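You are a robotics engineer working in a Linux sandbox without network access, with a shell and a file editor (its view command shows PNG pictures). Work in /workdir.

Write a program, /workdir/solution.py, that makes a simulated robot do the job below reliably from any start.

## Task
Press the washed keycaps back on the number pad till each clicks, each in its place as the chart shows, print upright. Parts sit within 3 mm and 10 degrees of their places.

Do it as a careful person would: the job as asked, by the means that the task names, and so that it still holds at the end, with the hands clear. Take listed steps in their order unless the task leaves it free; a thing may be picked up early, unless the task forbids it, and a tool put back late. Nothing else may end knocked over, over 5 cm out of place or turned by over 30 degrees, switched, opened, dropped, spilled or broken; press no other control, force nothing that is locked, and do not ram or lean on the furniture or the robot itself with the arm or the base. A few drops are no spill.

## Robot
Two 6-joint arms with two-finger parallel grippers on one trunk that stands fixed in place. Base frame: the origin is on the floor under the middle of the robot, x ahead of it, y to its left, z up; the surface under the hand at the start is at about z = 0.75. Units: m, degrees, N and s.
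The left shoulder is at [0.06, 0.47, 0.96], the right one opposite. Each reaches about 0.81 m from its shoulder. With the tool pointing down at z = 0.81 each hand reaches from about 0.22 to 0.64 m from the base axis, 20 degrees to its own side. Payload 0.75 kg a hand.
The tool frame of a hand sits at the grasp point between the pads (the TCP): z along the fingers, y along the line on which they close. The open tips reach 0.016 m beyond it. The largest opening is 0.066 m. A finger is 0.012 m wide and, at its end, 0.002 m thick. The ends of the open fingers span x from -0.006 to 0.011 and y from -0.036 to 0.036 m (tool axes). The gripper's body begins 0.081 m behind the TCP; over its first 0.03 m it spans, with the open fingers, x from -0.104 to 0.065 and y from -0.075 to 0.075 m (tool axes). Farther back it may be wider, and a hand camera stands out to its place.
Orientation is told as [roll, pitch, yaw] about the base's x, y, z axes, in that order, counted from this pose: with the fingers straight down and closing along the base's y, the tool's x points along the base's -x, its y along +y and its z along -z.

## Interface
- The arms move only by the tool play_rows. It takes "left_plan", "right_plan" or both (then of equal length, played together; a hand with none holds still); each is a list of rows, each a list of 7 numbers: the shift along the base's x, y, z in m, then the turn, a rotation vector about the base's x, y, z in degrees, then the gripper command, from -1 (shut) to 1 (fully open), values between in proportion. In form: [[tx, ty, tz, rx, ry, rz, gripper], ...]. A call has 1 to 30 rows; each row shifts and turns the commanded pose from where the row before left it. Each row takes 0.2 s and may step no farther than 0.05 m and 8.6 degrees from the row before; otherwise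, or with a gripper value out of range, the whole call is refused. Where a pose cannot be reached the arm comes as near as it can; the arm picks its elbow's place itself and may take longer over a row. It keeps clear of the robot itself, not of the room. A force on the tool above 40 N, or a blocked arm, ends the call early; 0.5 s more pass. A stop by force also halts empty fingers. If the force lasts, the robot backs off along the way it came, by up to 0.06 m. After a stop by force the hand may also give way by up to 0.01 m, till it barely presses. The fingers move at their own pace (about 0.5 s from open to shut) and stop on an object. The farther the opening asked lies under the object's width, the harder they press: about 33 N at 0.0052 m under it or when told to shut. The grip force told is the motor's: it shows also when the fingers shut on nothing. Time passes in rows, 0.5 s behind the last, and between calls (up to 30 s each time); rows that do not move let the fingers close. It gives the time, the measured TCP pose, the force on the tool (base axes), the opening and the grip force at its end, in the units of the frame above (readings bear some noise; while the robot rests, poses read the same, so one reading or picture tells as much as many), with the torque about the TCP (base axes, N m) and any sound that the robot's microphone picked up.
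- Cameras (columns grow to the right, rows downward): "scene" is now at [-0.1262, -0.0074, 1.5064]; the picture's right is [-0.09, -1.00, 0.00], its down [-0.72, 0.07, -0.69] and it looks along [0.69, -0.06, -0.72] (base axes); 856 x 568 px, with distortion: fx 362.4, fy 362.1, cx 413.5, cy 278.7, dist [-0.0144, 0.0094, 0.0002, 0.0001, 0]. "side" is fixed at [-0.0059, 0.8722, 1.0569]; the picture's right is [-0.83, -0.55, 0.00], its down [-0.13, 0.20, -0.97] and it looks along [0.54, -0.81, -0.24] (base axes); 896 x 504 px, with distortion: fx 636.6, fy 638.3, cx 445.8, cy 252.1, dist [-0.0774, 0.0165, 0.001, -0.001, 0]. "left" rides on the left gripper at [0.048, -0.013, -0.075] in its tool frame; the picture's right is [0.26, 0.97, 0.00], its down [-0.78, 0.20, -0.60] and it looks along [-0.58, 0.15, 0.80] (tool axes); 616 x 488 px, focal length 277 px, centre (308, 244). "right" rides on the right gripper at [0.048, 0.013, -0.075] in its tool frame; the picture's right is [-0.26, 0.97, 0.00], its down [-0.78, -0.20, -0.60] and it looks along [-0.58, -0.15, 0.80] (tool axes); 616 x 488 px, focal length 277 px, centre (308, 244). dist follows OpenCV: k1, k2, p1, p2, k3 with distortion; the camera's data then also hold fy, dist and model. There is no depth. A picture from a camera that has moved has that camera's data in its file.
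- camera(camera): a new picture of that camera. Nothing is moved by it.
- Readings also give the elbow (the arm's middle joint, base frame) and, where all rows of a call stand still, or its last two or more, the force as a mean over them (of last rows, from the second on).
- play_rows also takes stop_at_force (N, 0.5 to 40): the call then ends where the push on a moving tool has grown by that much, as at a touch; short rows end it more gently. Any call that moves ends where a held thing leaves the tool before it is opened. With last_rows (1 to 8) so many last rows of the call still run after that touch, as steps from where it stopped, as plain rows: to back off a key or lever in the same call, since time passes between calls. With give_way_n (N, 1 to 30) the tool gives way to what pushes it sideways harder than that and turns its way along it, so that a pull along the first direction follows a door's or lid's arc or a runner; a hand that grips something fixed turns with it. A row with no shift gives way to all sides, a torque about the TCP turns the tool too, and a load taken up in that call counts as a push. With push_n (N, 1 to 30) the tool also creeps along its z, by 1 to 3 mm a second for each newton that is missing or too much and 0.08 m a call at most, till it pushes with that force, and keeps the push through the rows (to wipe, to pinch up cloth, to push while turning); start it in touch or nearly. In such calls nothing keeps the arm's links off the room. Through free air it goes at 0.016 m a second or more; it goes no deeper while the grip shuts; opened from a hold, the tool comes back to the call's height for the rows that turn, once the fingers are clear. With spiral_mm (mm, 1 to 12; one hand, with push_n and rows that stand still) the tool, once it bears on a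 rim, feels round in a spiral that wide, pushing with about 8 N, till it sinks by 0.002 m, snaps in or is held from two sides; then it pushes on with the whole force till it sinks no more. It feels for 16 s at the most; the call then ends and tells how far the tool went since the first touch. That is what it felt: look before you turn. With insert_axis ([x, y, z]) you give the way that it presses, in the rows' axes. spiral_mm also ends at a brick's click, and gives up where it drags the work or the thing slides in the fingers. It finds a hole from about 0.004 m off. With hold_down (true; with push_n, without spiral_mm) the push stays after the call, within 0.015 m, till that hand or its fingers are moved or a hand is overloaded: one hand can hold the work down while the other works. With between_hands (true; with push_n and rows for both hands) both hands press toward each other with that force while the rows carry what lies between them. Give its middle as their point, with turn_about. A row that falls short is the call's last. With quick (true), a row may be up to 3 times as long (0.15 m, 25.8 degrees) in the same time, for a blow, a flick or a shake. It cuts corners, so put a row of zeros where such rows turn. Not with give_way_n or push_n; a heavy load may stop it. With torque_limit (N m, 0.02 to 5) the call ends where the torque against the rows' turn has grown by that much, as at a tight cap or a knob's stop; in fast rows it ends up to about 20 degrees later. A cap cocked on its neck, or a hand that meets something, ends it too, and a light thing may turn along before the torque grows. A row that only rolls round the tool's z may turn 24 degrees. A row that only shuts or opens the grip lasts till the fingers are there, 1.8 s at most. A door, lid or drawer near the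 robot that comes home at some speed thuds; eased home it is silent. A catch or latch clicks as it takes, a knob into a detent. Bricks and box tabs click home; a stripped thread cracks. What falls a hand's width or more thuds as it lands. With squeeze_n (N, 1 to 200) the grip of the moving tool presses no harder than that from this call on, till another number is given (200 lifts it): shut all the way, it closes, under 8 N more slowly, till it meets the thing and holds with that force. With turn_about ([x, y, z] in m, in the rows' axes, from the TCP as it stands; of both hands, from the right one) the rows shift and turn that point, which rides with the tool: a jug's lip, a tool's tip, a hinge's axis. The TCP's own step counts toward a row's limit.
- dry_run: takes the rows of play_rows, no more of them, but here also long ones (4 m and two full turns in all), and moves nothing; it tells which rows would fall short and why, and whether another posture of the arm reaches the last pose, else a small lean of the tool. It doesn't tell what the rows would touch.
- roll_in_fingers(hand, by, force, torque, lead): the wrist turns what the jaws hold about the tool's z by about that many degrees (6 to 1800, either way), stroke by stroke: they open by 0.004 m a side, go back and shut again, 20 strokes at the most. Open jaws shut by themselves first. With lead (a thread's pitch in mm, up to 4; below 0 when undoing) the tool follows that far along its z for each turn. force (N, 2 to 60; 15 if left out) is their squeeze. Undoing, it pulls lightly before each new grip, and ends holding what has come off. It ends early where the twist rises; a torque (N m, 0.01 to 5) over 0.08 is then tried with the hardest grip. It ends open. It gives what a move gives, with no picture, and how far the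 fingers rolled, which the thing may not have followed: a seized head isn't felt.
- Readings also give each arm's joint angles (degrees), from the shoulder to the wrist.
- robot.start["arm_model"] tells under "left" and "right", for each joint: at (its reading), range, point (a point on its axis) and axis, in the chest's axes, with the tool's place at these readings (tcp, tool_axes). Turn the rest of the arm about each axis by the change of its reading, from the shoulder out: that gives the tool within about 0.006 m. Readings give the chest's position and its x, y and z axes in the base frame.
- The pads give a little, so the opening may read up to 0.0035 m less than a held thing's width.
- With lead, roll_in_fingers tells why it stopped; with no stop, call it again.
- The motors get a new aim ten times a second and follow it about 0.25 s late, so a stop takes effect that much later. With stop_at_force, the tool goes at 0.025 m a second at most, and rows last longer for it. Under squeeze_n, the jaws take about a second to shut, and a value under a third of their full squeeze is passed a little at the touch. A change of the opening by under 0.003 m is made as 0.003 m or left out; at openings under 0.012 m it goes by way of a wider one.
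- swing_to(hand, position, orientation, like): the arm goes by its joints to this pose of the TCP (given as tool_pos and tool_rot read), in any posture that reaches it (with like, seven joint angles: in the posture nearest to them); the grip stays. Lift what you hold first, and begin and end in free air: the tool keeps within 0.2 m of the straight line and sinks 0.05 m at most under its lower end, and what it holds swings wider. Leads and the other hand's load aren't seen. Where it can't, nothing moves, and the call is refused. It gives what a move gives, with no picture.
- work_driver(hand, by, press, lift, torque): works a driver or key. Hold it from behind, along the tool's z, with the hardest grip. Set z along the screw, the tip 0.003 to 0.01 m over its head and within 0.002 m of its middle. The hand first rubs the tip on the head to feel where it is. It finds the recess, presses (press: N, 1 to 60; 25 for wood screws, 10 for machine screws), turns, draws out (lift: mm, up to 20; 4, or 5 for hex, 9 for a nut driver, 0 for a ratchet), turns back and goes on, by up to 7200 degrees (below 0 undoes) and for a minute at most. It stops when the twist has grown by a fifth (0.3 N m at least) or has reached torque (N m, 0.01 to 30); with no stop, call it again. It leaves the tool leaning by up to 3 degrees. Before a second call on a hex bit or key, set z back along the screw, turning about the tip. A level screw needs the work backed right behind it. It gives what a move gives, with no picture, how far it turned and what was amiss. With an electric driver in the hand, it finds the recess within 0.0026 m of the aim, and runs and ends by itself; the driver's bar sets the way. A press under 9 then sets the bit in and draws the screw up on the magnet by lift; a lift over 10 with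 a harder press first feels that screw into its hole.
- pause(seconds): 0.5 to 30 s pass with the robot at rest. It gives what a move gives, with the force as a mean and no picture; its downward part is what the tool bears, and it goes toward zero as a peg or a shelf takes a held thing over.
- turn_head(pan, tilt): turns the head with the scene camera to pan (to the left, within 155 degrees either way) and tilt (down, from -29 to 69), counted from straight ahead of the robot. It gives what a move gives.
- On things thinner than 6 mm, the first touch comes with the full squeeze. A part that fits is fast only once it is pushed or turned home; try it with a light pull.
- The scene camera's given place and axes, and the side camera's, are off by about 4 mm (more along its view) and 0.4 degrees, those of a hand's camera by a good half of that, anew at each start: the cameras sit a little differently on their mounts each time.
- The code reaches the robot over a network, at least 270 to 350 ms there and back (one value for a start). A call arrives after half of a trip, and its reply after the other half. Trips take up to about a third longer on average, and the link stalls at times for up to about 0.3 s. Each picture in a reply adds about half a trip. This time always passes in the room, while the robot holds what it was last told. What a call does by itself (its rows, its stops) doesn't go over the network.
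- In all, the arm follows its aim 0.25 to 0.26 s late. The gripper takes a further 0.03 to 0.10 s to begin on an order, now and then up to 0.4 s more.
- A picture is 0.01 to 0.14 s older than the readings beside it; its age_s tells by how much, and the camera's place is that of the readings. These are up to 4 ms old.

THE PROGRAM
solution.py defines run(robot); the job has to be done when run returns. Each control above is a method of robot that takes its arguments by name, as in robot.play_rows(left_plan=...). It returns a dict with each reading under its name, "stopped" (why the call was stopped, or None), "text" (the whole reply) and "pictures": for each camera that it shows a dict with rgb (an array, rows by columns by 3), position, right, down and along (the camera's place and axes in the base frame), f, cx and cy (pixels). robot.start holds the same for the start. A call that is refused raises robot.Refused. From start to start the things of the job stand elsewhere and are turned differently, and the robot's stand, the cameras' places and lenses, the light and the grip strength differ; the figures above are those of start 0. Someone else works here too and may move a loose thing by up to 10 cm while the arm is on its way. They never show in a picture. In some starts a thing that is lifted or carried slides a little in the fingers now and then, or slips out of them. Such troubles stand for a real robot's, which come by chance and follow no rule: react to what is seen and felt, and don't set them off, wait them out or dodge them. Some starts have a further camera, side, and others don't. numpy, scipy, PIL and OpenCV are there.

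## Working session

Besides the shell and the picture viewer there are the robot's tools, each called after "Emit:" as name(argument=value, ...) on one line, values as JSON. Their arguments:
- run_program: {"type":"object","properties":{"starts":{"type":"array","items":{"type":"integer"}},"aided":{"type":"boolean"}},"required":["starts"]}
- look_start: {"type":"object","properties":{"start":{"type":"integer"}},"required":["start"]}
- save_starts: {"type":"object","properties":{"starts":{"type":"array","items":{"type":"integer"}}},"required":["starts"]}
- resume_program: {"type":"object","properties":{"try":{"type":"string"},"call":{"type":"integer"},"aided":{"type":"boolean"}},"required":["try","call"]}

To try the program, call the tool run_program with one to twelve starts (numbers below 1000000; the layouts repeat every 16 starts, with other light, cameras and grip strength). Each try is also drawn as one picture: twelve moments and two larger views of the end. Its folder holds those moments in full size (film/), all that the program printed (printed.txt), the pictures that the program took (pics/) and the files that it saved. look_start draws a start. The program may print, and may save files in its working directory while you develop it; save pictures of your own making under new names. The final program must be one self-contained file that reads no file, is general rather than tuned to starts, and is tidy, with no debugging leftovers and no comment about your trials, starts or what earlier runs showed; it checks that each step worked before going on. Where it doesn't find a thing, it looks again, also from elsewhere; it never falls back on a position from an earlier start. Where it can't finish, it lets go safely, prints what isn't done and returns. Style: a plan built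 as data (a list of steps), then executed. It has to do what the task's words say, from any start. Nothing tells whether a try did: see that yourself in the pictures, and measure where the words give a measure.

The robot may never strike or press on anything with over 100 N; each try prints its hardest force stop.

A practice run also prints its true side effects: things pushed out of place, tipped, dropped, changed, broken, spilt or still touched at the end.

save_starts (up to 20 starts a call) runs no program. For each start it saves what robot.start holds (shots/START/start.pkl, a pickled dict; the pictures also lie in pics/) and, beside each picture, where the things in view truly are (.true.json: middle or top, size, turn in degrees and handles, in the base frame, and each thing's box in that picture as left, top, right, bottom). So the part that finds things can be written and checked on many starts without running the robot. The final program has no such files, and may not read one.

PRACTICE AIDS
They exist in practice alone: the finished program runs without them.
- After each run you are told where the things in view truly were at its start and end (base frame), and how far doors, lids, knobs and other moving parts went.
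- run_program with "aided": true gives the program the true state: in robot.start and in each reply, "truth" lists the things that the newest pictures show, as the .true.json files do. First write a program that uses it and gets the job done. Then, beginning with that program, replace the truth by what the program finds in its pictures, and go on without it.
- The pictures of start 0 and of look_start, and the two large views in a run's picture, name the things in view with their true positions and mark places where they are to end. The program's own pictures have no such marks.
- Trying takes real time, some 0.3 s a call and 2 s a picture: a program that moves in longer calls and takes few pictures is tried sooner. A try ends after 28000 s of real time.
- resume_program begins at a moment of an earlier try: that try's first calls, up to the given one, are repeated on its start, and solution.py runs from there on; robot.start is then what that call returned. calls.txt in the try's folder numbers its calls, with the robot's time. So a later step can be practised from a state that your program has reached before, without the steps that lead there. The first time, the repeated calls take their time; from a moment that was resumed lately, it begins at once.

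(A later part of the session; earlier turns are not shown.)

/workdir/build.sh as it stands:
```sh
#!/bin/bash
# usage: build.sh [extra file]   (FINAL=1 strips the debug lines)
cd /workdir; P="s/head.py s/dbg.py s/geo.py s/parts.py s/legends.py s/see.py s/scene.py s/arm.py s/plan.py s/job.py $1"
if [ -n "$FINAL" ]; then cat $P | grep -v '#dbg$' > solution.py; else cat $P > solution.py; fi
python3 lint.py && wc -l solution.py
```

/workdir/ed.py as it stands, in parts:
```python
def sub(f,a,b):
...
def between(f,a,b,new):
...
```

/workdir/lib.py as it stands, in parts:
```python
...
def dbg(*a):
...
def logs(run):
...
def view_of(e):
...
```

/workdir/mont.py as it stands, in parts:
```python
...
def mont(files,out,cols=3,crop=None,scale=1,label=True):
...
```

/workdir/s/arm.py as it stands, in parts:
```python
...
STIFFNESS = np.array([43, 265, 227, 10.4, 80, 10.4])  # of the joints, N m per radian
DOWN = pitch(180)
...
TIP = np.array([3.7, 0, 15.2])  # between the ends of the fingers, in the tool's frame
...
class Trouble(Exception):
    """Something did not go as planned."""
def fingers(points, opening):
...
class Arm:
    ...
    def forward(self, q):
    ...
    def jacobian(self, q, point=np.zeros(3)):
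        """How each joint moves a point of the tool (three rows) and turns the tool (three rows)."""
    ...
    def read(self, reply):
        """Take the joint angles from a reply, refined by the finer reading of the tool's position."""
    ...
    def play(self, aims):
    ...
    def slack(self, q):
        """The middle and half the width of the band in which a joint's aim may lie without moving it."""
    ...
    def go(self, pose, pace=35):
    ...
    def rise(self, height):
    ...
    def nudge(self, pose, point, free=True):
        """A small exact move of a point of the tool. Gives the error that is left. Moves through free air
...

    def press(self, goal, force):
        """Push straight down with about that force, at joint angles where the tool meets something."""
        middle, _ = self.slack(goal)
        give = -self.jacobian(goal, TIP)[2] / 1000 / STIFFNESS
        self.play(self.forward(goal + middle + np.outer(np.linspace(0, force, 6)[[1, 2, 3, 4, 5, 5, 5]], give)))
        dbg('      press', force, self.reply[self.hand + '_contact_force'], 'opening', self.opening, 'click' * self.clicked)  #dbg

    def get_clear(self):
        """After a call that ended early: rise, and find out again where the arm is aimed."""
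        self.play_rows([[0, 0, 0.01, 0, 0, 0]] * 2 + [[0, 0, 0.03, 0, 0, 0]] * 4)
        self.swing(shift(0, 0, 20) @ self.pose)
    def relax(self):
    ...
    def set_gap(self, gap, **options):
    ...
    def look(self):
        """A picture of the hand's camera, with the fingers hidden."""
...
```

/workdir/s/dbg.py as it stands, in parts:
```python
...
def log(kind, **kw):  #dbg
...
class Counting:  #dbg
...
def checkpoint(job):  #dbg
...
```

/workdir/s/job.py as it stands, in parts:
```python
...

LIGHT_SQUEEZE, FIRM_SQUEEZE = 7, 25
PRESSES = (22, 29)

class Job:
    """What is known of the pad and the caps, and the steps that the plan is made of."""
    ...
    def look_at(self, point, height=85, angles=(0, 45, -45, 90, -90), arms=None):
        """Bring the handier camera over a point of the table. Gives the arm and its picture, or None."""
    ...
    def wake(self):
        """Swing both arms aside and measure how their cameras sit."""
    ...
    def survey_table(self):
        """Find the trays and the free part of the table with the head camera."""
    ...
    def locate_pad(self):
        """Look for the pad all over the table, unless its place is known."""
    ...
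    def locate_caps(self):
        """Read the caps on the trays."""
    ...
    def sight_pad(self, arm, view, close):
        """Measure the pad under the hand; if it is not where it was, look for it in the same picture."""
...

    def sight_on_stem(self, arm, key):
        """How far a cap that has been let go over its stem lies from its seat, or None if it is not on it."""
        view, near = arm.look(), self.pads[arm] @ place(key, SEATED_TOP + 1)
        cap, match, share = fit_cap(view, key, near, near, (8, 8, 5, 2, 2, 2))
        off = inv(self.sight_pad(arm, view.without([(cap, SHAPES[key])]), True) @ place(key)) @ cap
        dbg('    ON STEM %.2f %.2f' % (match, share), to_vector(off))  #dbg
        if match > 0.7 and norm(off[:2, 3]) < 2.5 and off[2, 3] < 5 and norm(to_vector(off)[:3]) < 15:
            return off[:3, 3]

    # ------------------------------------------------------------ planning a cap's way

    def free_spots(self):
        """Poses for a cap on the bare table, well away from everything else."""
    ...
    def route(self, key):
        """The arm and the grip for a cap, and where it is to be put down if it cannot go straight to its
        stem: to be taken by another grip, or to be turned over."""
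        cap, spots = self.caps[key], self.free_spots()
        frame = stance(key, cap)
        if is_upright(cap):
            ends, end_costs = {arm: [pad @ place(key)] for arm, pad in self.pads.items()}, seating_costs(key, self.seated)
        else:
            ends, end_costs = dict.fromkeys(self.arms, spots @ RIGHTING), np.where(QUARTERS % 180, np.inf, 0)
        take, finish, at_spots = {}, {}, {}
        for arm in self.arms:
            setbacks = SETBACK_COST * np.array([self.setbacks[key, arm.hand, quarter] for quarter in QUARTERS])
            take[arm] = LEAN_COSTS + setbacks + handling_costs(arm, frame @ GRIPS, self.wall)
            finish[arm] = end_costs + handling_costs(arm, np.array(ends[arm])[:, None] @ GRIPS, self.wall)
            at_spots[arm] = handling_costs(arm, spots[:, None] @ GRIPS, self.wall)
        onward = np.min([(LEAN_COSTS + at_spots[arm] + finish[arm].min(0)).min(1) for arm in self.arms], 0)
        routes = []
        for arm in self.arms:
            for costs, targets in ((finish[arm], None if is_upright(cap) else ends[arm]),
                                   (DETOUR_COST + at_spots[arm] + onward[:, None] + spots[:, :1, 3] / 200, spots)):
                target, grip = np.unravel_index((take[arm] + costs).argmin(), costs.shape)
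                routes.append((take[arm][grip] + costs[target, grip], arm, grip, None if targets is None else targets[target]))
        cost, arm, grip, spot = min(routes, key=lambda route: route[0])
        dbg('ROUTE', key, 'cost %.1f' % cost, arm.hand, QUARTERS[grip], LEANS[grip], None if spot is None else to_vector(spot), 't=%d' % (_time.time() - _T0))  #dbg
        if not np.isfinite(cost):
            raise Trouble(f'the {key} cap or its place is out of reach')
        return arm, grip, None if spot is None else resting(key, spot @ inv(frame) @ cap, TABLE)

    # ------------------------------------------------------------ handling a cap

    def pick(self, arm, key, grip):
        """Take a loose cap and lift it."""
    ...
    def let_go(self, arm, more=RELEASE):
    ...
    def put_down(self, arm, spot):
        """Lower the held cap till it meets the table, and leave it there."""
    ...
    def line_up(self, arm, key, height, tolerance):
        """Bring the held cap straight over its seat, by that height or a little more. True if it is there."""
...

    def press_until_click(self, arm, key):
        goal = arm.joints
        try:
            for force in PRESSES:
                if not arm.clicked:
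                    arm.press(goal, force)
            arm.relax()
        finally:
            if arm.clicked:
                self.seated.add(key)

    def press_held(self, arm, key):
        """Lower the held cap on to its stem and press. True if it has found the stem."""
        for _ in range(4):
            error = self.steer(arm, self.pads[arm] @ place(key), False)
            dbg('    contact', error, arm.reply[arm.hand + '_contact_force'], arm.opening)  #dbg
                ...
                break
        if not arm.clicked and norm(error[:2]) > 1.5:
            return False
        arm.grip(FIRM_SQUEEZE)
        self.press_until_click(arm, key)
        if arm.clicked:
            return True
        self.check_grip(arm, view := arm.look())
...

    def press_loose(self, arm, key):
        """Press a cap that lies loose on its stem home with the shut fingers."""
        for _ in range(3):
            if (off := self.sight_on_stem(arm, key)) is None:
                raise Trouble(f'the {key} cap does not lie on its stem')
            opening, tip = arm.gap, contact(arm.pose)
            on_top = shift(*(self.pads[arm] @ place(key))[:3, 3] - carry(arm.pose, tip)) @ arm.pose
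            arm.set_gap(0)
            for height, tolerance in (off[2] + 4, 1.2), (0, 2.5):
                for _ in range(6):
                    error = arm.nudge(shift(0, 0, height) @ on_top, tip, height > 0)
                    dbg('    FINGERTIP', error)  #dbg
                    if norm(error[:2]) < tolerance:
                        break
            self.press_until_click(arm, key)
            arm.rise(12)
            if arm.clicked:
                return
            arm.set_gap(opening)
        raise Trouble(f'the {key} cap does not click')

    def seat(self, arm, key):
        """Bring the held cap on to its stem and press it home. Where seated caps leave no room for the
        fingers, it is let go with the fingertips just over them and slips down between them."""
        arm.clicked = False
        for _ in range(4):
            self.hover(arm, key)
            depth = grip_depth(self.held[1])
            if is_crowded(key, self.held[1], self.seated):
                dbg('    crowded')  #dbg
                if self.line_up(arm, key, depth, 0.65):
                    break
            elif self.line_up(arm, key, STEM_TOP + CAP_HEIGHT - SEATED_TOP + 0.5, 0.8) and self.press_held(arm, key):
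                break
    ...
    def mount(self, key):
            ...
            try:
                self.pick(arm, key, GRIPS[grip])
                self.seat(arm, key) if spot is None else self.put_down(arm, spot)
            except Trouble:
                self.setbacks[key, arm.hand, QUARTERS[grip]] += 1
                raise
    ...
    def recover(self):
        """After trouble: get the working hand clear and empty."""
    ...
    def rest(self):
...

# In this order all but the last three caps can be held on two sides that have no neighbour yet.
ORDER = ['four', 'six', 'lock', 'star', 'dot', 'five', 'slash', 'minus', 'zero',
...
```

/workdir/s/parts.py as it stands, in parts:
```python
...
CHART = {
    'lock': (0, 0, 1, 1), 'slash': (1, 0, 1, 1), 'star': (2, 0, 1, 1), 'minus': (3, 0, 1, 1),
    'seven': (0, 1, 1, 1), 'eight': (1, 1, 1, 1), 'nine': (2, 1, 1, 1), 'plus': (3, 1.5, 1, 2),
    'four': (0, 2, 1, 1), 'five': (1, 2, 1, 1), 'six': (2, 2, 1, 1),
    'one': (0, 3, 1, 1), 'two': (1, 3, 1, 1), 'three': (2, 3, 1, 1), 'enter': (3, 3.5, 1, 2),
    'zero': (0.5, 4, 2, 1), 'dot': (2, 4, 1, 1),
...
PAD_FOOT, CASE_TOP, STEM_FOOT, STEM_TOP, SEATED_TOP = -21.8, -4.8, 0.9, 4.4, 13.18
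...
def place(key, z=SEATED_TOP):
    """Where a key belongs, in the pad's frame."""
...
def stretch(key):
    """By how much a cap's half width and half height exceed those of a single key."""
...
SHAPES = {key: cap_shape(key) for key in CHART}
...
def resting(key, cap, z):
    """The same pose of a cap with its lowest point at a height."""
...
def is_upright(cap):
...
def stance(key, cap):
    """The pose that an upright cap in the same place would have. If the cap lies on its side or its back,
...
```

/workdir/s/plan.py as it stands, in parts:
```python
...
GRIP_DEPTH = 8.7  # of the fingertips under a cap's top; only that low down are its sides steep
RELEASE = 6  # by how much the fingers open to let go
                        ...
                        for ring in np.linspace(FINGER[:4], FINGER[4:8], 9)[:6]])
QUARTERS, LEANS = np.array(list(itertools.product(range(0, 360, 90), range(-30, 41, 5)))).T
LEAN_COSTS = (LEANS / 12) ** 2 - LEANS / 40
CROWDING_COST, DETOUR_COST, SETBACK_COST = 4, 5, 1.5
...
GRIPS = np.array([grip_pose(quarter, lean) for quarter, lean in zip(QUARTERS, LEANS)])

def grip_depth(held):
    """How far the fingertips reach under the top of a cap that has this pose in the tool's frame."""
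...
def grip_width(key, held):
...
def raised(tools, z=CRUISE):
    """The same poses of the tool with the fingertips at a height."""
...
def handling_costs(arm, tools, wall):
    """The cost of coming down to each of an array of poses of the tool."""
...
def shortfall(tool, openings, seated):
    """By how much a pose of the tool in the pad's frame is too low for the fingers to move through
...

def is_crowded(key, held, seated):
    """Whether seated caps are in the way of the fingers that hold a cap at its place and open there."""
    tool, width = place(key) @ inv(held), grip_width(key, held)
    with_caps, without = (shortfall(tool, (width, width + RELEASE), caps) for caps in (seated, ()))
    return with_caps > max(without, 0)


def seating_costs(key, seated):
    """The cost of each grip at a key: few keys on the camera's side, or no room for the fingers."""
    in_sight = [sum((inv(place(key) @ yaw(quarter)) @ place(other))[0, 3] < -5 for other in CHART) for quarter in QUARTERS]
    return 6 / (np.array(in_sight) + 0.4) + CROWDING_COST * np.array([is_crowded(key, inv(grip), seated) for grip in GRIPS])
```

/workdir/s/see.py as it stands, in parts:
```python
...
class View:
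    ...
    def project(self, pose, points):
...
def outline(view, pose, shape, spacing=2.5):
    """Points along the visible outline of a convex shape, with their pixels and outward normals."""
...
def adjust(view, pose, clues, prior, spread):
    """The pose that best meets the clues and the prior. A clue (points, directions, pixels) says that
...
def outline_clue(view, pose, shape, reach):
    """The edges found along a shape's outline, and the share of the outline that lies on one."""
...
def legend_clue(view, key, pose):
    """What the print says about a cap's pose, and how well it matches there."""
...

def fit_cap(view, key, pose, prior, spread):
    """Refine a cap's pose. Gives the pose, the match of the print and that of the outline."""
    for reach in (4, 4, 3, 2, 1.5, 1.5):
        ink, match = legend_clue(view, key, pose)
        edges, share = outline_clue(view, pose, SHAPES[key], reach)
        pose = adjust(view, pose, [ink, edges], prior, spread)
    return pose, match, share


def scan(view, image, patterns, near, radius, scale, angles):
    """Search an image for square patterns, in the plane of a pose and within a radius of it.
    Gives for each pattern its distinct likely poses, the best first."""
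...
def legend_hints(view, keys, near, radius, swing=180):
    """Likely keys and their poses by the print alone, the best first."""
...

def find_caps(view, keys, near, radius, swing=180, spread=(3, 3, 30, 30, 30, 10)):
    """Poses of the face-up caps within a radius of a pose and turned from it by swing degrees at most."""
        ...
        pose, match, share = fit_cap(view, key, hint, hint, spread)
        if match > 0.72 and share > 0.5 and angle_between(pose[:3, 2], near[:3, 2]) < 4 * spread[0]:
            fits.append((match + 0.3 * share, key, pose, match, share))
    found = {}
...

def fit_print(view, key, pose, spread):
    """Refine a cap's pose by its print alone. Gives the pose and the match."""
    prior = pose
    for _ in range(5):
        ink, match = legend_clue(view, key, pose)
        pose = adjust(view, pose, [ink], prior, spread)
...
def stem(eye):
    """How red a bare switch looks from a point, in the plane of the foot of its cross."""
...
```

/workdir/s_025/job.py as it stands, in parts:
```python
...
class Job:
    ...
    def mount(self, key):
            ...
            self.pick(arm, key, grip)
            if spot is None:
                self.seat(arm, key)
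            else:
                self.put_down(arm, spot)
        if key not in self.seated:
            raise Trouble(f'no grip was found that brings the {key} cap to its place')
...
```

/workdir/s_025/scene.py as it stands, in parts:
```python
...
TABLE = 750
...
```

```bash
cd /workdir && cat > /tmp/e.py <<'EOF'
from ed import *
f='s/plan.py'
between(f,'QUARTERS, LEANS =','def grip_depth(','''CROWDING_COST, DETOUR_COST, SETBACK_COST = 25, 5, 1.5
RIGHTING = shift(0, 0, -4) @ pitch(70) @ shift(0, 0, 7)  # a turn after which a tumbled cap falls on its next face

Grip = collections.namedtuple('Grip', 'quarter lean aside tool cost')


def grips(key):
    """The ways to hold a cap: the quarter turn and the lean of the hand, how far aside from a long cap's
    middle it holds, and so its pose in the cap's frame. A leaning fingertip holds with its lower corner."""
    found = []
    for quarter, lean in itertools.product(range(0, 360, 90), range(-30, 41, 5)):
        corner = TIP - [4 * np.clip(lean / 15, -1, 1), 0, 0]
        for aside in (0, -8, 8, -11, 11) if stretch(key)[quarter // 90 % 2] else (0,):
            tool = yaw(quarter) @ shift(aside, 0, -GRIP_DEPTH) @ pitch(lean) @ DOWN @ shift(*-corner)
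            found.append(Grip(quarter, lean, aside, tool, (lean / 12) ** 2 - lean / 40 + abs(aside) / 2))
    return found


''')
between(f,'def is_crowded(',None,'''def crowding(key, held, seated, spare=0):
    """How far seated caps reach into the way of the fingers that hold a cap at its place and open there."""
    tool, width = place(key) @ inv(held), grip_width(key, held)
    with_caps, without = (max(shortfall(tool @ shift(x, 0, 0), (width, width + RELEASE), caps) for x in (-spare, spare))
                          for caps in (seated, ()))
    return max(with_caps - max(without, 0), 0)


def crowded_grips(key, seated):
    return np.array([crowding(key, inv(grip.tool), seated, 1) > 0 for grip in grips(key)])


def seating_costs(key, seated):
    """The cost of each grip at a key: few keys on the camera's side, or no room for the fingers."""
    in_sight = [sum((inv(place(key) @ yaw(grip.quarter)) @ place(other))[0, 3] < grip.aside - 5 for other in CHART)
                for grip in grips(key)]
    return 6 / (np.array(in_sight) + 0.4) + CROWDING_COST * crowded_grips(key, seated)
''')
f='s/job.py'
between(f,'        cap, spots = self.caps[key], self.free_spots()','    # ------------------------------------------------------------ handling a cap','''        cap, spots = self.caps[key], self.free_spots()
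        frame = stance(key, cap)
        options = [grip for grip in grips(key) if is_upright(cap) or grip.aside == grip.quarter % 180 == 0]
        tools, own_costs = np.array([grip.tool for grip in options]), np.array([grip.cost for grip in options])
        if is_upright(cap):
            ends, end_costs = {arm: np.array([pad @ place(key)]) for arm, pad in self.pads.items()}, seating_costs(key, self.seated)
        else:
            ends, end_costs = dict.fromkeys(self.arms, spots @ RIGHTING), 0
        take, finish, at_spots = {}, {}, {}
        for arm in self.arms:
            setbacks = SETBACK_COST * np.array([self.setbacks[key, arm.hand, grip.quarter] for grip in options])
            take[arm] = own_costs + setbacks + handling_costs(arm, frame @ tools, self.wall)
            finish[arm] = end_costs + setbacks + handling_costs(arm, ends[arm][:, None] @ tools, self.wall)
            at_spots[arm] = handling_costs(arm, spots[:, None] @ tools, self.wall)
        onward = np.min([(own_costs + at_spots[arm] + finish[arm].min(0)).min(1) for arm in self.arms], 0)
        routes = []
        for arm in self.arms:
            for costs, targets in ((finish[arm], [None] if is_upright(cap) else ends[arm]),
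                                   (DETOUR_COST + at_spots[arm] + onward[:, None] + spots[:, :1, 3] / 200, spots)):
                target, option = np.unravel_index((take[arm] + costs).argmin(), costs.shape)
                routes.append((take[arm][option] + costs[target, option], arm, options[option], targets[target]))
        cost, arm, grip, spot = min(routes, key=lambda route: route[0])
        dbg('ROUTE', key, 'cost %.1f' % cost, arm.hand, grip.quarter, '%d%s' % (grip.lean, '/%d' % grip.aside if grip.aside else ''), None if spot is None else to_vector(spot), 't=%d' % (_time.time() - _T0))  #dbg
        if not np.isfinite(cost):
            raise Trouble(f'the {key} cap or its place is out of reach')
        return arm, grip, None if spot is None else resting(key, spot @ inv(frame) @ cap, TABLE)

''')
sub(f,'self.pick(arm, key, GRIPS[grip])','self.pick(arm, key, grip.tool)')
sub(f,'QUARTERS[grip]] += 1','grip.quarter] += 1')
EOF
python /tmp/e.py && PARTS="head legends geo parts see scene arm plan" python - <<'EOF'
exec(open('lib.py').read())
ORDER='four lock star dot five slash minus three nine seven enter zero one plus eight two six'.split()
for i,k in enumerate(ORDER):
    t=time.time(); c=crowded_grips(k,ORDER[:i]); G=grips(k)
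    for a in sorted({g.aside for g in G}):
        s=' '.join(''.join('X' if v else '.' for v,g in zip(c,G) if g.quarter==q and g.aside==a).ljust(15) for q in range(0,360,90))
        if a==0 or '.' in s and k=='plus': print(k.ljust(6),'%3d'%a,s,round(time.time()-t,1))
EOF
```

```text
four     0 ............... ............... ............... ............... 0.0
lock     0 ............... ............... ............... ............... 0.0
star     0 ............... ............... ............... ............... 0.0
dot      0 ............... ............... ............... ............... 0.0
five     0 ............... XXXXXXXXXXXXXXX ............... XXXXXXXXXXXXXXX 0.0
slash    0 ............... XXXXXXXXXXXXXXX ............... XXXXXXXXXXXXXXX 0.0
minus    0 ............... XXXXXXXXXXXXXXX ............... XXXXXXXXXXXXXXX 0.0
three    0 XXXXXXXXXXXXXXX .............XX XXXXXXXXXXXXXXX ............... 0.0
nine     0 XXXXXXXXXXXXXXX .............XX XXXXXXXXXXXXXXX .............XX 0.0
seven    0 XXXXXXXXXXXXXXX .............XX XXXXXXXXXXXXXXX .............XX 0.0
enter    0 ............... XXXXXXXXXXXXXXX ............... XXXXXXXXXXXXXXX 0.1
zero     0 ............... XXXXXXXXXXXXXXX ............... XXXXXXXXXXXXXXX 0.1
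one      0 XXXXXXXXXXXXXXX .............XX XXXXXXXXXXXXXXX .............XX 0.0
plus   -11                 ........XXX...X                 XXXXXXXXXXXXXXX 0.1
plus    -8                 ..XXX.......XXX                 XXXXXXXXXXXXXXX 0.1
plus     0 XXXXXXXXXXXXXXX XXXXXXXXXXXXXXX XXXXXXXXXXXXXXX XXXXXXXXXXXXXXX 0.1
plus     8                 XXXXXXXXXXXXXXX                 ........XXXX..X 0.1
plus    11                 XXXXXXXXXXXXXXX                 ..XXX.......XXX 0.1
eight    0 XXXXXXXXXXXXXXX XXXXXXXXXXXXXXX XXXXXXXXXXXXXXX XXXXXXXXXXXXXXX 0.1
two      0 XXXXXXXXXXXXXXX XXXXXXXXXXXXXXX XXXXXXXXXXXXXXX XXXXXXXXXXXXXXX 0.1
six      0 XXXXXXXXXXXXXXX XXXXXXXXXXXXXXX XXXXXXXXXXXXXXX XXXXXXXXXXXXXXX 0.1
```

```bash
cd /workdir && python - <<'EOF'
import re,glob,numpy as np,collections
np.set_printoptions(suppress=True,precision=1)
R=collections.defaultdict(list)
for f in sorted(glob.glob('runs/02[5]_*/dbg.txt')+glob.glob('runs/034_*/dbg.txt')):
    pad=None
    for l in open(f):
        if l.startswith('PAD'): pad=np.array([float(x) for x in re.findall(r'-?\d+\.?\d*',l)])[3:5]
        if l.startswith('ROUTE'): side=1 if ' left ' in l else -1
        m=re.match(r'\s+press (\d+) (\[.*\]) opening ([\d.]+) ?(click)?',l)
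        if m:
            F=np.array(eval(m[2])); r=pad-[60,470*side]; d=np.linalg.norm(r); r/=d
            R[(int(d//50*50),'tip' if float(m[3])<3 else 'held',int(m[1]))].append([F[:2]@r,side*np.cross(r,F[:2]),F[2],bool(m[4])])
for k in sorted(R):
    a=np.array(R[k]); print(k,len(a),'mean',a[:,:3].mean(0),'sd',a[:,:3].std(0),'click %.2f'%a[:,3].mean())
EOF
```

```text
(450, 'held', 22) 8 mean [ 6.8  0.3 17.2] sd [1.2 1.  1.2] click 0.62
(450, 'held', 29) 3 mean [ 8.5  0.5 19.1] sd [2.2 2.  1.4] click 1.00
(450, 'tip', 22) 6 mean [ 5.8  0.3 19.2] sd [3.3 1.  1.7] click 0.83
(450, 'tip', 29) 1 mean [10.5  2.3 26.3] sd [0. 0. 0.] click 0.00
(500, 'held', 22) 15 mean [ 5.8 -0.2 16.6] sd [3.  0.8 1.5] click 0.73
(500, 'held', 29) 4 mean [ 9.3 -0.8 19.3] sd [1.4 0.7 1.8] click 0.75
(500, 'tip', 22) 1 mean [ 2.5 -1.2 17. ] sd [0. 0. 0.] click 1.00
(550, 'held', 22) 61 mean [ 7.1  0.7 17.6] sd [4.9 1.3 3.6] click 0.66
(550, 'held', 29) 20 mean [ 7.9  0.5 23.7] sd [5.1 1.6 5.2] click 0.60
(550, 'tip', 22) 7 mean [ 7.7  0.7 19.9] sd [3.2 0.5 0.9] click 0.00
(550, 'tip', 29) 7 mean [ 9.3  1.2 26.9] sd [3.1 0.5 1. ] click 0.00
(600, 'held', 22) 19 mean [ 5.7 -0.7 17.1] sd [4.5 1.3 1.6] click 0.58
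(600, 'held', 29) 8 mean [ 8.3 -0.5 19.7] sd [3.5 1.6 1.8] click 0.62<stdin>:12: DeprecationWarning: Arrays of 2-dimensional vectors are deprecated. Use arrays of 3-dimensional vectors instead. (deprecated in NumPy 2.0)
```

```bash
cd /workdir && cat > /tmp/e.py <<'EOF'
from ed import *
f='s/plan.py'
between(f,'def crowding(',None,'''def is_crowded(key, held, seated):
    """Whether seated caps are in the way of the fingers that hold a cap at its place and open there."""
    tool, width = place(key) @ inv(held), grip_width(key, held)
    with_caps, without = (shortfall(tool, (width, width + RELEASE), caps) for caps in (seated, ()))
    return with_caps > max(without, 0)


def lacks_room(key, grip, seated):
    return any(is_crowded(key, shift(x, 0, 0) @ inv(grip.tool), seated) for x in (-1, 1))


def seating_cost(key, grip, seated):
    """The cost of a grip at a key: few keys on the camera's side, or no room for the fingers."""
    frame = inv(place(key) @ yaw(grip.quarter))
    in_sight = sum((frame @ place(other))[0, 3] < grip.aside - 5 for other in CHART)
    return 6 / (in_sight + 0.4) + CROWDING_COST * lacks_room(key, grip, seated)
''')
f='s/arm.py'
between(f,'    def press(','    def get_clear(','''    def press(self, goal, force):
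        """Push down with about that force, at joint angles where the tool meets something. The push is aimed
        a little outwards, since the arm gives way inwards, and sways to and fro to find the straight way."""
        outward = np.array([np.cos(goal[0]), np.sin(goal[0]), 0])
        shares, slants = [0.2, 0.4, 0.6, 0.8, 1, 1, 1, 1, 1, 1, 1, 1], [0.25] * 6 + [0.45, 0.45, 0.05, 0.05, 0.25, 0.25]
        pushes = force * np.array([share * (slant * outward - [0, 0, 1]) for share, slant in zip(shares, slants)])
        self.play(self.forward(goal + self.slack(goal)[0] + pushes @ self.jacobian(goal, TIP)[:3] / 1000 / STIFFNESS))
        dbg('      press', force, self.reply[self.hand + '_contact_force'], 'opening', self.opening, 'click' * self.clicked)  #dbg

''')
f='s/job.py'
sub(f,'''LIGHT_SQUEEZE, FIRM_SQUEEZE = 7, 25
PRESSES = (22, 29)''','''LIGHT_SQUEEZE, FIRM_SQUEEZE = 7, 33
PRESSES = (20, 27)''')
sub(f,'''            ends, end_costs = {arm: np.array([pad @ place(key)]) for arm, pad in self.pads.items()}, seating_costs(key, self.seated)
''','''            ends = {arm: np.array([pad @ place(key)]) for arm, pad in self.pads.items()}
            end_costs = np.array([seating_cost(key, grip, self.seated) for grip in options])
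''')
between(f,'    def sight_on_stem(','    # ------------------------------------------------------------ planning','''    def sight_on_stem(self, arm, key):
        """How high a cap that has been let go over its stem lies over its seat, or None if it is not on it."""
        view, perch = arm.look(), place(key, SEATED_TOP + 2)
        near = self.sight_pad(arm, view.without([(self.pads[arm] @ perch, SHAPES[key])], 6), True) @ perch
        cap, match, share = fit_cap(view, key, near, near, (8, 8, 5, 1.5, 1.5, 2))
        off = inv(self.pads[arm] @ place(key)) @ cap
        dbg('    ON STEM %.2f %.2f' % (match, share), to_vector(off))  #dbg
        if match > 0.7 and norm(off[:2, 3]) < 2.5 and off[2, 3] < 6 and norm(to_vector(off)[:3]) < 15:
            return np.clip(off[2, 3], 1, 4)

''')
sub(f,'''        if not arm.clicked and norm(error[:2]) > 1.5:
            return False
        arm.grip(FIRM_SQUEEZE)
''','''        if not arm.clicked and norm(error[:2]) > 1.5:
            return False
        if abs(carry(inv(self.held[1]), TIP) @ inv(self.held[1])[:3, 0]) > 6 and not arm.clicked:
            return error[2] < 2.8
        arm.grip(FIRM_SQUEEZE)
''')
sub(f,'''        """Lower the held cap on to its stem and press. True if it has found the stem."""''','''        """Lower the held cap on to its stem and press, unless it is held far off its middle. True if it has
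        found the stem."""''')
sub(f,'''        if abs(carry(inv(self.held[1]), TIP) @ inv(self.held[1])[:3, 0]) > 6 and not arm.clicked:''','''        if norm(carry(inv(self.held[1]), TIP)[:2]) > 6 and not arm.clicked:''')
between(f,'    def press_loose(','    def seat(','''    def press_loose(self, arm, key):
        """Press a cap that lies loose on its stem home with the shut fingers, or with their lower corner
        if they lean. Pushed beside its stem a cap rocks; the next push is then made farther the other way."""
        opening, aside = arm.gap, np.zeros(3)
        for _ in range(4):
            if (height := self.sight_on_stem(arm, key)) is None:
                raise Trouble(f'the {key} cap does not lie on its stem')
            seat = self.pads[arm] @ place(key)
            tip = TIP - [6.5 * np.clip((inv(seat) @ arm.pose)[2, 0] / 0.14, -1, 1), 0, 0]
            on_top = shift(*seat[:3, 3] + aside - carry(arm.pose, tip)) @ arm.pose
            arm.set_gap(0)
            for above in height + 3, 0:
                for _ in range(6):
                    error = arm.nudge(shift(0, 0, above) @ on_top, tip, above > 0)
                    dbg('    FINGERTIP', error)  #dbg
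                    if norm(error[:2]) < 0.9:
                        break
            slide = self.press_until_click(arm, key)
            dbg('    slide', slide)  #dbg
            arm.rise(12)
            if arm.clicked:
                return
            aside[:2] -= 1.2 * slide / max(norm(slide), 1)
            arm.set_gap(opening)
        raise Trouble(f'the {key} cap does not click')

''')
between(f,'    def press_until_click(','    def press_held(','''    def press_until_click(self, arm, key):
        """Press harder and harder, and ease off. Gives how far the fingertips went aside under the load."""
        goal, start = arm.joints, carry(arm.pose, TIP)
        try:
            for force in PRESSES:
                if not arm.clicked:
                    arm.press(goal, force)
            slide = (carry(arm.pose, TIP) - start)[:2]
            arm.relax()
        finally:
            if arm.clicked:
                self.seated.add(key)
        return slide

''')
sub(f,'def seat(self, arm, key):','def seat(self, arm, key, crowded):')
sub(f,'''            depth = grip_depth(self.held[1])
            if is_crowded(key, self.held[1], self.seated):
                dbg('    crowded')  #dbg
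                if self.line_up(arm, key, depth, 0.65):
                    break
''','''            if crowded:
                dbg('    crowded')  #dbg
                if self.line_up(arm, key, grip_depth(self.held[1]), 0.65):
                    break
            elif all(is_crowded(key, shift(x, 0, 0) @ self.held[1], self.seated) for x in (-1.5, 0, 1.5)):
                raise Trouble(f'the {key} cap is held so that the fingers have no room')
''')
sub(f,'''                self.seat(arm, key) if spot is None else self.put_down(arm, spot)
''','''                if spot is None:
                    self.seat(arm, key, lacks_room(key, grip, self.seated))
                else:
                    self.put_down(arm, spot)
''')
between(f,'# In this order','PLAN =','''# In this order each cap can be held on two sides that have no neighbour yet, but for the last three,
# which are guided by neighbours on all four sides.
ORDER = ['four', 'lock', 'star', 'dot', 'five', 'slash', 'minus', 'three', 'nine',
         'seven', 'enter', 'zero', 'one', 'plus', 'eight', 'two', 'six']
''')
f='s/see.py'
between(f,'def fit_cap(','def scan(','''def fit_cap(view, key, pose, prior, spread):
    """Refine a cap's pose, at first without changing its height much. Gives the pose, the match of the
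    print and that of the outline."""
    for reach in (4, 4, 3, 2, 1.5, 1.5):
        ink, match = legend_clue(view, key, pose)
        edges, share = outline_clue(view, pose, SHAPES[key], reach)
        pose = adjust(view, pose, [ink, edges], prior, np.minimum(spread, [90, 90, 90, 90, 90, 1 if reach > 3 else 90]))
    return pose, match, share


''')
sub(f,'''        if match > 0.72 and share > 0.5 and angle_between(pose[:3, 2], near[:3, 2]) < 4 * spread[0]:
''','''        if (match > 0.72 and share > 0.5 and angle_between(pose[:3, 2], near[:3, 2]) < 4 * spread[0]
                and abs(pose[2, 3] - near[2, 3]) < 18 and (match > 0.92 or match > best_rival(view, key, pose))):
''')
sub(f,'def find_caps(','''def best_rival(view, key, pose):
    """The best match of any other print, or of the same print turned, on a cap."""
    return max(fit_print(view, other, pose @ yaw(quarter), (0.1, 0.1, 1, 0.5, 0.5, 0.1), 2)[1]
               for other in CHART for quarter in range(0, 360, 90)
               if (other, quarter) != (key, 0) and np.all(np.roll(stretch(other), quarter // 90) == stretch(key)))


def find_caps(''')
sub(f,'def fit_print(view, key, pose, spread):','def fit_print(view, key, pose, spread, rounds=5):')
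sub(f,'''    prior = pose
    for _ in range(5):
        ink''','''    prior = pose
    for _ in range(rounds):
        ink''')
EOF
cp s/see.py /tmp/see_old.py; python /tmp/e.py; ./build.sh; cat t11.py | head -20; cat t8.py | head -30; sed -n 335,338p runs/034_start8/dbg.txt
```

```text
unused CASE_TOP
unused on_plane
1449 solution.py
exec(open('lib.py').read()); VERB=False
import collections
res=collections.defaultdict(list)
for run in sys.argv[1:]:
    n=0
    for e in logs(run):
        if e['kind']=='look': n+=1; look=e
        if e['kind']=='held':
            v=view_of(look); p,m,s=fit_cap(v,e['key'],e['pose'],e['before'],(3,3,3,1.5,1.5,1.5))
            res[e['key']].append(m)
            if m<0.8: print(run,n,e['key'],'%.2f %.2f'%(m,s),to_vector(inv(e['pose'])@p))
for k,v in res.items(): print(k,np.round(np.percentile(v,[0,25,50]),2))
exec(open('lib.py').read())
VERB=False
run=sys.argv[1]; L=[e for e in logs(run) if e['kind']=='look']
ims=[]
for a in sys.argv[2:]:
    n,key=a.split(':'); e=L[int(n)-1]; view=view_of(e)
    tip=carry(e['pose'],TIP); near=shift(tip[0],tip[1],763)
    best=None
    for k,hint in legend_hints(view,[key],near,25)[:3]:
        pose,match,share=fit_cap(view,key,hint,hint,(3,3,30,30,30,10))
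        p2,m2=fit_print(view,key,pose,(0.3,0.3,30,30,30,10))
        print(a,to_vector(pose),round(match,2),round(share,2),'print only',to_vector(p2)[3:])
        if best is None or match>best[1]: best=pose,match
    pose=best[0]
    c=view.project(pose,np.array([0,0,-6.])); S=6; R=45
    M=np.array([[S,0,S*(R-c[0])],[0,S,S*(R-c[1])]])
    rgb=view.rgb
    im=cv2.warpAffine(rgb[...,::-1].astype(np.uint8),M,(2*R*S,2*R*S),flags=cv2.INTER_CUBIC)
    pts,pix,nor=outline(view,pose,SHAPES[key]); off,st=find_edges(view.rgb,pix,nor,1.5)
    for p,n_,o in zip(pix,nor,off):
        cv2.circle(im,tuple(np.round(M[:,:2]@p+M[:,2]).astype(int)),1,(0,0,255),-1)
        cv2.circle(im,tuple(np.round(M[:,:2]@(p+o*n_)+M[:,2]).astype(int)),1,(0,200,0),-1)
    ch=np.clip(128+6*((rgb[...,0]+rgb[...,1])/2-rgb[...,2]),0,255).astype(np.uint8)
    im2=cv2.cvtColor(cv2.warpAffine(ch,M,(2*R*S,2*R*S),flags=cv2.INTER_CUBIC),cv2.COLOR_GRAY2BGR)
    ims.append(np.vstack([im,im2]))
cv2.imwrite('v/a.png',np.hstack(ims))
ROUTE enter cost 2.4 left 270 10 None t=812
    look 72 left t=825
      found plus match 0.96 share 0.98 sharp 2.0 [   0.16    1.44 -104.85  510.15  263.84  765.43]
TROUBLE the enter cap is not where it was
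```

```bash
cd /workdir && cat > t17.py <<'EOF'
exec(open('lib.py').read())
for a in sys.argv[1:]:
    run,n,keys,rad=a.split(':'); run='%s_start%s'%tuple(run.split('/'))
    e=[e for e in logs(run) if e['kind']=='look'][int(n)-1]; view=view_of(e)
    tip=carry(e['pose'],TIP); near=shift(tip[0],tip[1],765); keys=list(CHART) if keys=='all' else keys.split(',')
    print(a); t=time.time(); find_caps(view,keys,near,int(rad)); print('  t',round(time.time()-t,1))
    if os.environ.get('H'):
      for k,hint in legend_hints(view,keys,near,int(rad))[:6]:
        pose,m,s=fit_cap(view,k,hint,hint,(3,3,30,30,30,10)); print('   hint',k,to_vector(hint),'->',to_vector(pose),round(m,2),round(s,2))
EOF
H=1 python t17.py 034/8:72:enter:25; python t17.py 034/2:194:three,plus,one:110 034/8:58:three,five:110 034/8:6:all:80;  Z=1 python t7.py 034/8:72 034/8:73 034/2:145
```

```text
034/8:72:enter:25
  t 0.1
   hint enter [  -0.     -0.   -160.    498.91  225.29  765.  ] -> [ -11.58   19.49 -159.2   500.7   225.18  772.93] 0.43 0.21
   hint enter [  -0.     -0.   -170.    502.89  205.74  765.  ] -> [  -3.64   -6.86 -165.12  505.92  208.89  782.45] 0.37 0.25
034/2:194:three,plus,one:110
  t 1.0
034/8:58:three,five:110
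      found five match 0.97 share 0.60 sharp 1.9 [  4.26   0.18 149.96 440.31   8.41 781.9 ]
  t 0.9
034/8:6:all:80
      found five match 0.97 share 1.00 sharp 1.6 [ -0.96   0.19 -97.23 456.25 337.77 766.04]
      found two match 0.97 share 1.00 sharp 2.1 [ -0.02   2.36 -68.95 396.49 334.8  768.31]
      found nine match 0.97 share 1.00 sharp 2.0 [  2.86  -0.64 167.62 391.37 268.46 767.42]
      found three match 0.96 share 1.00 sharp 1.6 [  -1.79    0.89 -177.23  455.19  270.05  765.41]
      found star match 0.88 share 0.91 sharp 1.3 [   2.03   -0.31 -101.86  513.52  334.43  762.49]
  t 1.7
```

View /workdir/v/a.png

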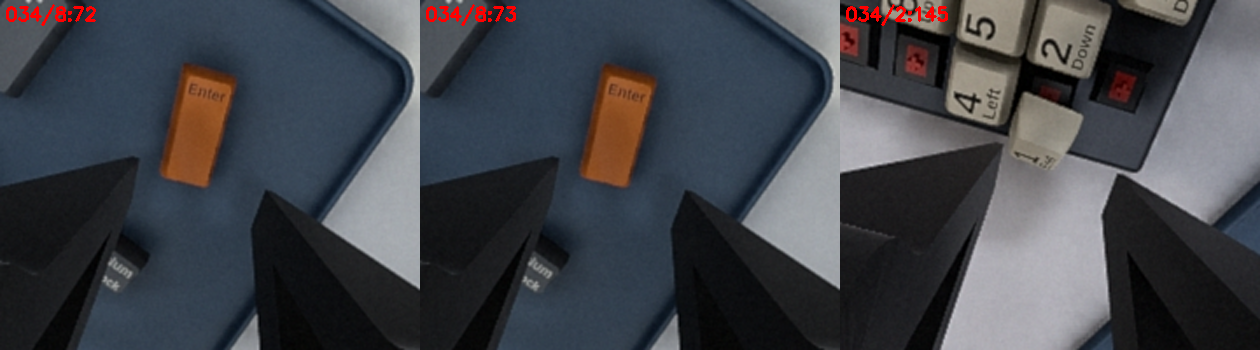

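```bash
cd /workdir && cat > x/e8.py <<'EOF'


def run(robot):
    robot = Counting(robot)
    job = Job(robot)
    job.wake(); job.survey_table(); job.locate_caps(); job.locate_pad()
    rng = np.random.default_rng(1)
    keys = ['enter', 'plus', 'zero', 'lock', 'five', 'star', 'one', 'minus', 'nine', 'slash', 'two', 'dot']
    truth = lambda: robot.camera(camera='scene').get('truth', [])
    for n, key in enumerate(keys):
        try:
            if key not in job.caps: continue
            cap = job.caps[key]
            cost, arm, grip = min(((handling_costs(arm, cap @ g.tool, job.wall) + g.cost, arm, g) for arm in job.arms for g in grips(key) if g.aside == 0), key=lambda o: o[0])
            job.pick(arm, key, grip.tool)
            if n % 3 == 2:
                point = cap[:2, 3]
            else:
                spots = job.free_spots()
                spots = spots[(spots[:, 1, 3] * arm.side > -60) & (spots[:, 0, 3] > 290)]
                point = spots[rng.integers(len(spots))][:2, 3]
            outward = np.degrees(np.arctan2(*(point - arm.shoulder[:2])[::-1]))
            tool = raised(shift(*point, 0) @ yaw(outward + rng.uniform(-40, 40)) @ pitch(rng.choice([-25, 25])) @ DOWN, TABLE + rng.uniform(35, 70))
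            arm.go(tool)
            job.let_go(arm, 20)
            job.caps['x' + key] = shift(*point, 760)
            arm.go(raised(arm.pose))
        except Trouble as t:
            dbg('TROUBLE', t); job.recover()
    job.rest()
    job.caps = {}
    dbg('CHECK', checkpoint(job))
    things = truth()
    for t in things:
        if t['name'].split()[0] in keys:
            dbg('THING', t['name'], t['centre'], t['yaw'], t['tilt'])
            if sight := job.look_at(1000 * np.array(t['centre'][:2]) + rng.uniform(-30, 30, 2), angles=(rng.uniform(-60, 60), 0, 45, -45)):
                log('truth', things=things, key=t['name'].split()[0])
                dbg('CHECK', checkpoint(job))
    job.rest()
EOF
./build.sh x/e8.py
```

```text
unused CASE_TOP
unused on_plane
1489 solution.py
```

Emit:
run_program(starts=[10,12,14], aided=true)

```text
start 10: the program ran to its end; ended at 518 s after 232 calls; force stops 0; side effects: none; picture: runs/037_start10/film.png
truly, at the start (base frame, m): number pad middle [0.506, 0.138, 0.758], turned 140.0 degrees; lock keycap middle [0.515, 0.403, 0.76], turned -102.0 degrees; slash keycap middle [0.462, -0.084, 0.76], turned -98.0 degrees; star keycap middle [0.573, 0.532, 0.76], turned -101.0 degrees; minus keycap middle [0.52, -0.089, 0.76], turned -26.0 degrees; seven keycap middle [0.452, -0.145, 0.76], turned -106.0 degrees; eight keycap middle [0.561, -0.221, 0.76], turned -86.0 degrees; nine keycap middle [0.454, 0.464, 0.76], turned 168.0 degrees; plus keycap middle [0.572, 0.461, 0.76], turned -104.0 degrees; four keycap middle [0.508, -0.151, 0.76], turned -96.0 degrees; five keycap middle [0.518, 0.534, 0.76], turned -96.0 degrees; six keycap middle [0.503, -0.214, 0.76], turned -5.0 degrees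; one keycap middle [0.565, -0.158, 0.76], turned -74.0 degrees; two keycap middle [0.458, 0.531, 0.76], turned -68.0 degrees; three keycap middle [0.517, 0.467, 0.76], turned -177.0 degrees; enter keycap middle [0.573, 0.401, 0.76], turned -75.0 degrees
truly, at the end (base frame, m): number pad middle [0.506, 0.138, 0.758], turned 140.0 degrees; lock keycap middle [0.37, 0.28, 0.759], turned -93.0 degrees; slash keycap middle [0.455, -0.325, 0.759], turned 169.0 degrees; star keycap middle [0.532, 0.56, 0.76], turned -86.0 degrees; minus keycap middle [0.349, -0.162, 0.756], turned 149.0 degrees; seven keycap middle [0.452, -0.145, 0.76], turned -106.0 degrees; eight keycap middle [0.561, -0.221, 0.76], turned -86.0 degrees; nine keycap middle [0.426, 0.45, 0.76], turned 2.0 degrees; plus keycap middle [0.533, 0.277, 0.756], turned -58.0 degrees; four keycap middle [0.508, -0.151, 0.76], turned -96.0 degrees; five keycap middle [0.459, -0.011, 0.759], turned 90.0 degrees; six keycap middle [0.503, -0.214, 0.76], turned -5.0 degrees; one keycap middle [0.352, -0.045, 0.759], turned 40.0 degrees; two keycap middle [0.343, 0.299, 0.756], turned -146.0 degrees; three keycap middle [0.517, 0.467, 0.76], turned -177.0 degrees; enter keycap middle [0.323, 0.202, 0.756], turned -161.0 degrees

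start 12: the program ran to its end; ended at 508 s after 223 calls; force stops 0; side effects: none; picture: runs/037_start12/film.png
truly, at the start (base frame, m): number pad middle [0.487, -0.155, 0.758], turned -99.0 degrees; lock keycap middle [0.505, 0.192, 0.76], turned -98.0 degrees; slash keycap middle [0.474, -0.287, 0.76], turned -89.0 degrees; star keycap middle [0.554, 0.324, 0.76], turned -97.0 degrees; minus keycap middle [0.533, -0.283, 0.76], turned -17.0 degrees; seven keycap middle [0.474, -0.349, 0.76], turned -97.0 degrees; eight keycap middle [0.593, -0.407, 0.76], turned -77.0 degrees; nine keycap middle [0.439, 0.249, 0.76], turned 172.0 degrees; plus keycap middle [0.558, 0.253, 0.76], turned -100.0 degrees; four keycap middle [0.53, -0.346, 0.76], turned -87.0 degrees; five keycap middle [0.498, 0.323, 0.76], turned -92.0 degrees; six keycap middle [0.535, -0.409, 0.76], turned 4.0 degrees; one keycap middle [0.587, -0.344, 0.76], turned -65.0 degrees; two keycap middle [0.439, 0.316, 0.76], turned -64.0 degrees; three keycap middle [0.502, 0.256, 0.76], turned -173.0 degrees; enter keycap middle [0.563, 0.194, 0.76], turned -71.0 degrees
truly, at the end (base frame, m): number pad middle [0.487, -0.155, 0.758], turned -99.0 degrees; lock keycap middle [0.344, 0.176, 0.756], turned 50.0 degrees; slash keycap middle [0.274, -0.333, 0.756], turned 70.0 degrees; star keycap middle [0.537, 0.348, 0.763], turned 155.0 degrees; minus keycap middle [0.355, -0.248, 0.756], turned 58.0 degrees; seven keycap middle [0.474, -0.349, 0.76], turned -97.0 degrees; eight keycap middle [0.593, -0.407, 0.76], turned -77.0 degrees; nine keycap middle [0.468, 0.292, 0.76], turned 166.0 degrees; plus keycap middle [0.44, 0.084, 0.756], turned 35.0 degrees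; four keycap middle [0.53, -0.346, 0.76], turned -87.0 degrees; five keycap middle [0.37, -0.095, 0.756], turned -89.0 degrees; six keycap middle [0.54, -0.409, 0.76], turned 18.0 degrees; one keycap middle [0.362, -0.114, 0.759], turned 67.0 degrees; two keycap middle [0.374, 0.228, 0.756], turned 151.0 degrees; three keycap middle [0.502, 0.256, 0.76], turned -173.0 degrees; enter keycap middle [0.301, 0.043, 0.756], turned 62.0 degrees

start 14: the program ran to its end; ended at 531 s after 249 calls; force stops 0; side effects: none; picture: runs/037_start14/film.png
truly, at the start (base frame, m): number pad middle [0.474, 0.14, 0.758], turned 12.0 degrees; lock keycap middle [0.507, 0.299, 0.76], turned -100.0 degrees; slash keycap middle [0.45, -0.188, 0.76], turned -83.0 degrees; star keycap middle [0.562, 0.429, 0.76], turned -100.0 degrees; minus keycap middle [0.508, -0.179, 0.76], turned -12.0 degrees; seven keycap middle [0.456, -0.251, 0.76], turned -92.0 degrees; eight keycap middle [0.581, -0.296, 0.76], turned -71.0 degrees; nine keycap middle [0.444, 0.359, 0.76], turned 170.0 degrees; plus keycap middle [0.562, 0.358, 0.76], turned -103.0 degrees; four keycap middle [0.512, -0.241, 0.76], turned -81.0 degrees; five keycap middle [0.506, 0.43, 0.76], turned -94.0 degrees; six keycap middle [0.523, -0.304, 0.76], turned 9.0 degrees; one keycap middle [0.569, -0.234, 0.76], turned -60.0 degrees; two keycap middle [0.446, 0.425, 0.76], turned -67.0 degrees; three keycap middle [0.507, 0.363, 0.76], turned -175.0 degrees; enter keycap middle [0.565, 0.299, 0.76], turned -73.0 degrees
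truly, at the end (base frame, m): number pad middle [0.474, 0.14, 0.758], turned 12.0 degrees; lock keycap middle [0.321, 0.16, 0.756], turned -151.0 degrees; slash keycap middle [0.34, -0.34, 0.756], turned -84.0 degrees; star keycap middle [0.546, 0.432, 0.76], turned -8.0 degrees; minus keycap middle [0.351, -0.241, 0.756], turned 31.0 degrees; seven keycap middle [0.456, -0.251, 0.76], turned -92.0 degrees; eight keycap middle [0.581, -0.296, 0.76], turned -71.0 degrees; nine keycap middle [0.382, 0.381, 0.759], turned 179.0 degrees; plus keycap middle [0.322, 0.319, 0.756], turned -30.0 degrees; four keycap middle [0.512, -0.241, 0.76], turned -81.0 degrees; five keycap middle [0.398, -0.088, 0.759], turned 161.0 degrees; six keycap middle [0.523, -0.304, 0.76], turned 9.0 degrees; one keycap middle [0.523, -0.016, 0.756], turned 22.0 degrees; two keycap middle [0.4, 0.064, 0.756], turned -106.0 degrees; three keycap middle [0.507, 0.363, 0.76], turned -175.0 degrees; enter keycap middle [0.351, 0.24, 0.756], turned 59.0 degrees
```

```bash
cd /workdir; for s in 10 12 14; do echo $s; grep "THING\|TROUB" runs/037_start$s/dbg.txt | awk '{if($1=="THING")printf "%s:%s ",$2,$NF; else printf "[%s] ",$0}'; echo; done
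cat > ds.py <<'EOF'
def dataset():
    D=[]
    for s in (10,12,14):
        for e in logs('037_start%d'%s):
            if e['kind']=='look': look=e
            if e['kind']=='truth':
                t=[t for t in e['things'] if t['name'].startswith(e['key'])][0]
                D.append((s,e['key'],t,look,e['things']))
    return D
EOF
python - <<'EOF'
exec(open('lib.py').read()); exec(open('ds.py').read())
ims=[]
for s,key,t,look,_ in dataset():
    v=view_of(look); c=v.project(np.eye(4),1000*np.array(t['centre']))
    im=cv2.getRectSubPix(np.ascontiguousarray(v.rgb[...,::-1]).astype(np.uint8),(105,105),tuple(map(float,c))); im=cv2.resize(im,None,fx=1.4,fy=1.4,interpolation=cv2.INTER_CUBIC)
    cv2.putText(im,'%d %s %d'%(s,key,t['tilt']),(2,12),0,0.45,(0,0,255),1); ims.append(im)
mont(ims,'v/a.png',9)
EOF
```

```text
10
[TROUBLE a pose is out of the left arm's reach] [TROUBLE a pose is out of the right arm's reach] [TROUBLE a pose is out of the right arm's reach] lock:97 slash:97 star:0 minus:0 nine:180 plus:0 five:97 one:97 two:0 enter:180 
12
[TROUBLE a pose is out of the left arm's reach] [TROUBLE a pose is out of the right arm's reach] [TROUBLE a pose is out of the right arm's reach] lock:0 slash:0 star:97 minus:0 nine:0 plus:0 five:0 one:97 two:0 enter:0 
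14
[TROUBLE a pose is out of the left arm's reach] [TROUBLE a pose is out of the left arm's reach] [TROUBLE a pose is out of the left arm's reach] [TROUBLE a pose is out of the right arm's reach] [TROUBLE a pose is out of the right arm's reach] lock:0 slash:0 star:0 minus:0 nine:97 plus:0 five:97 one:180 two:180 enter:0 
```

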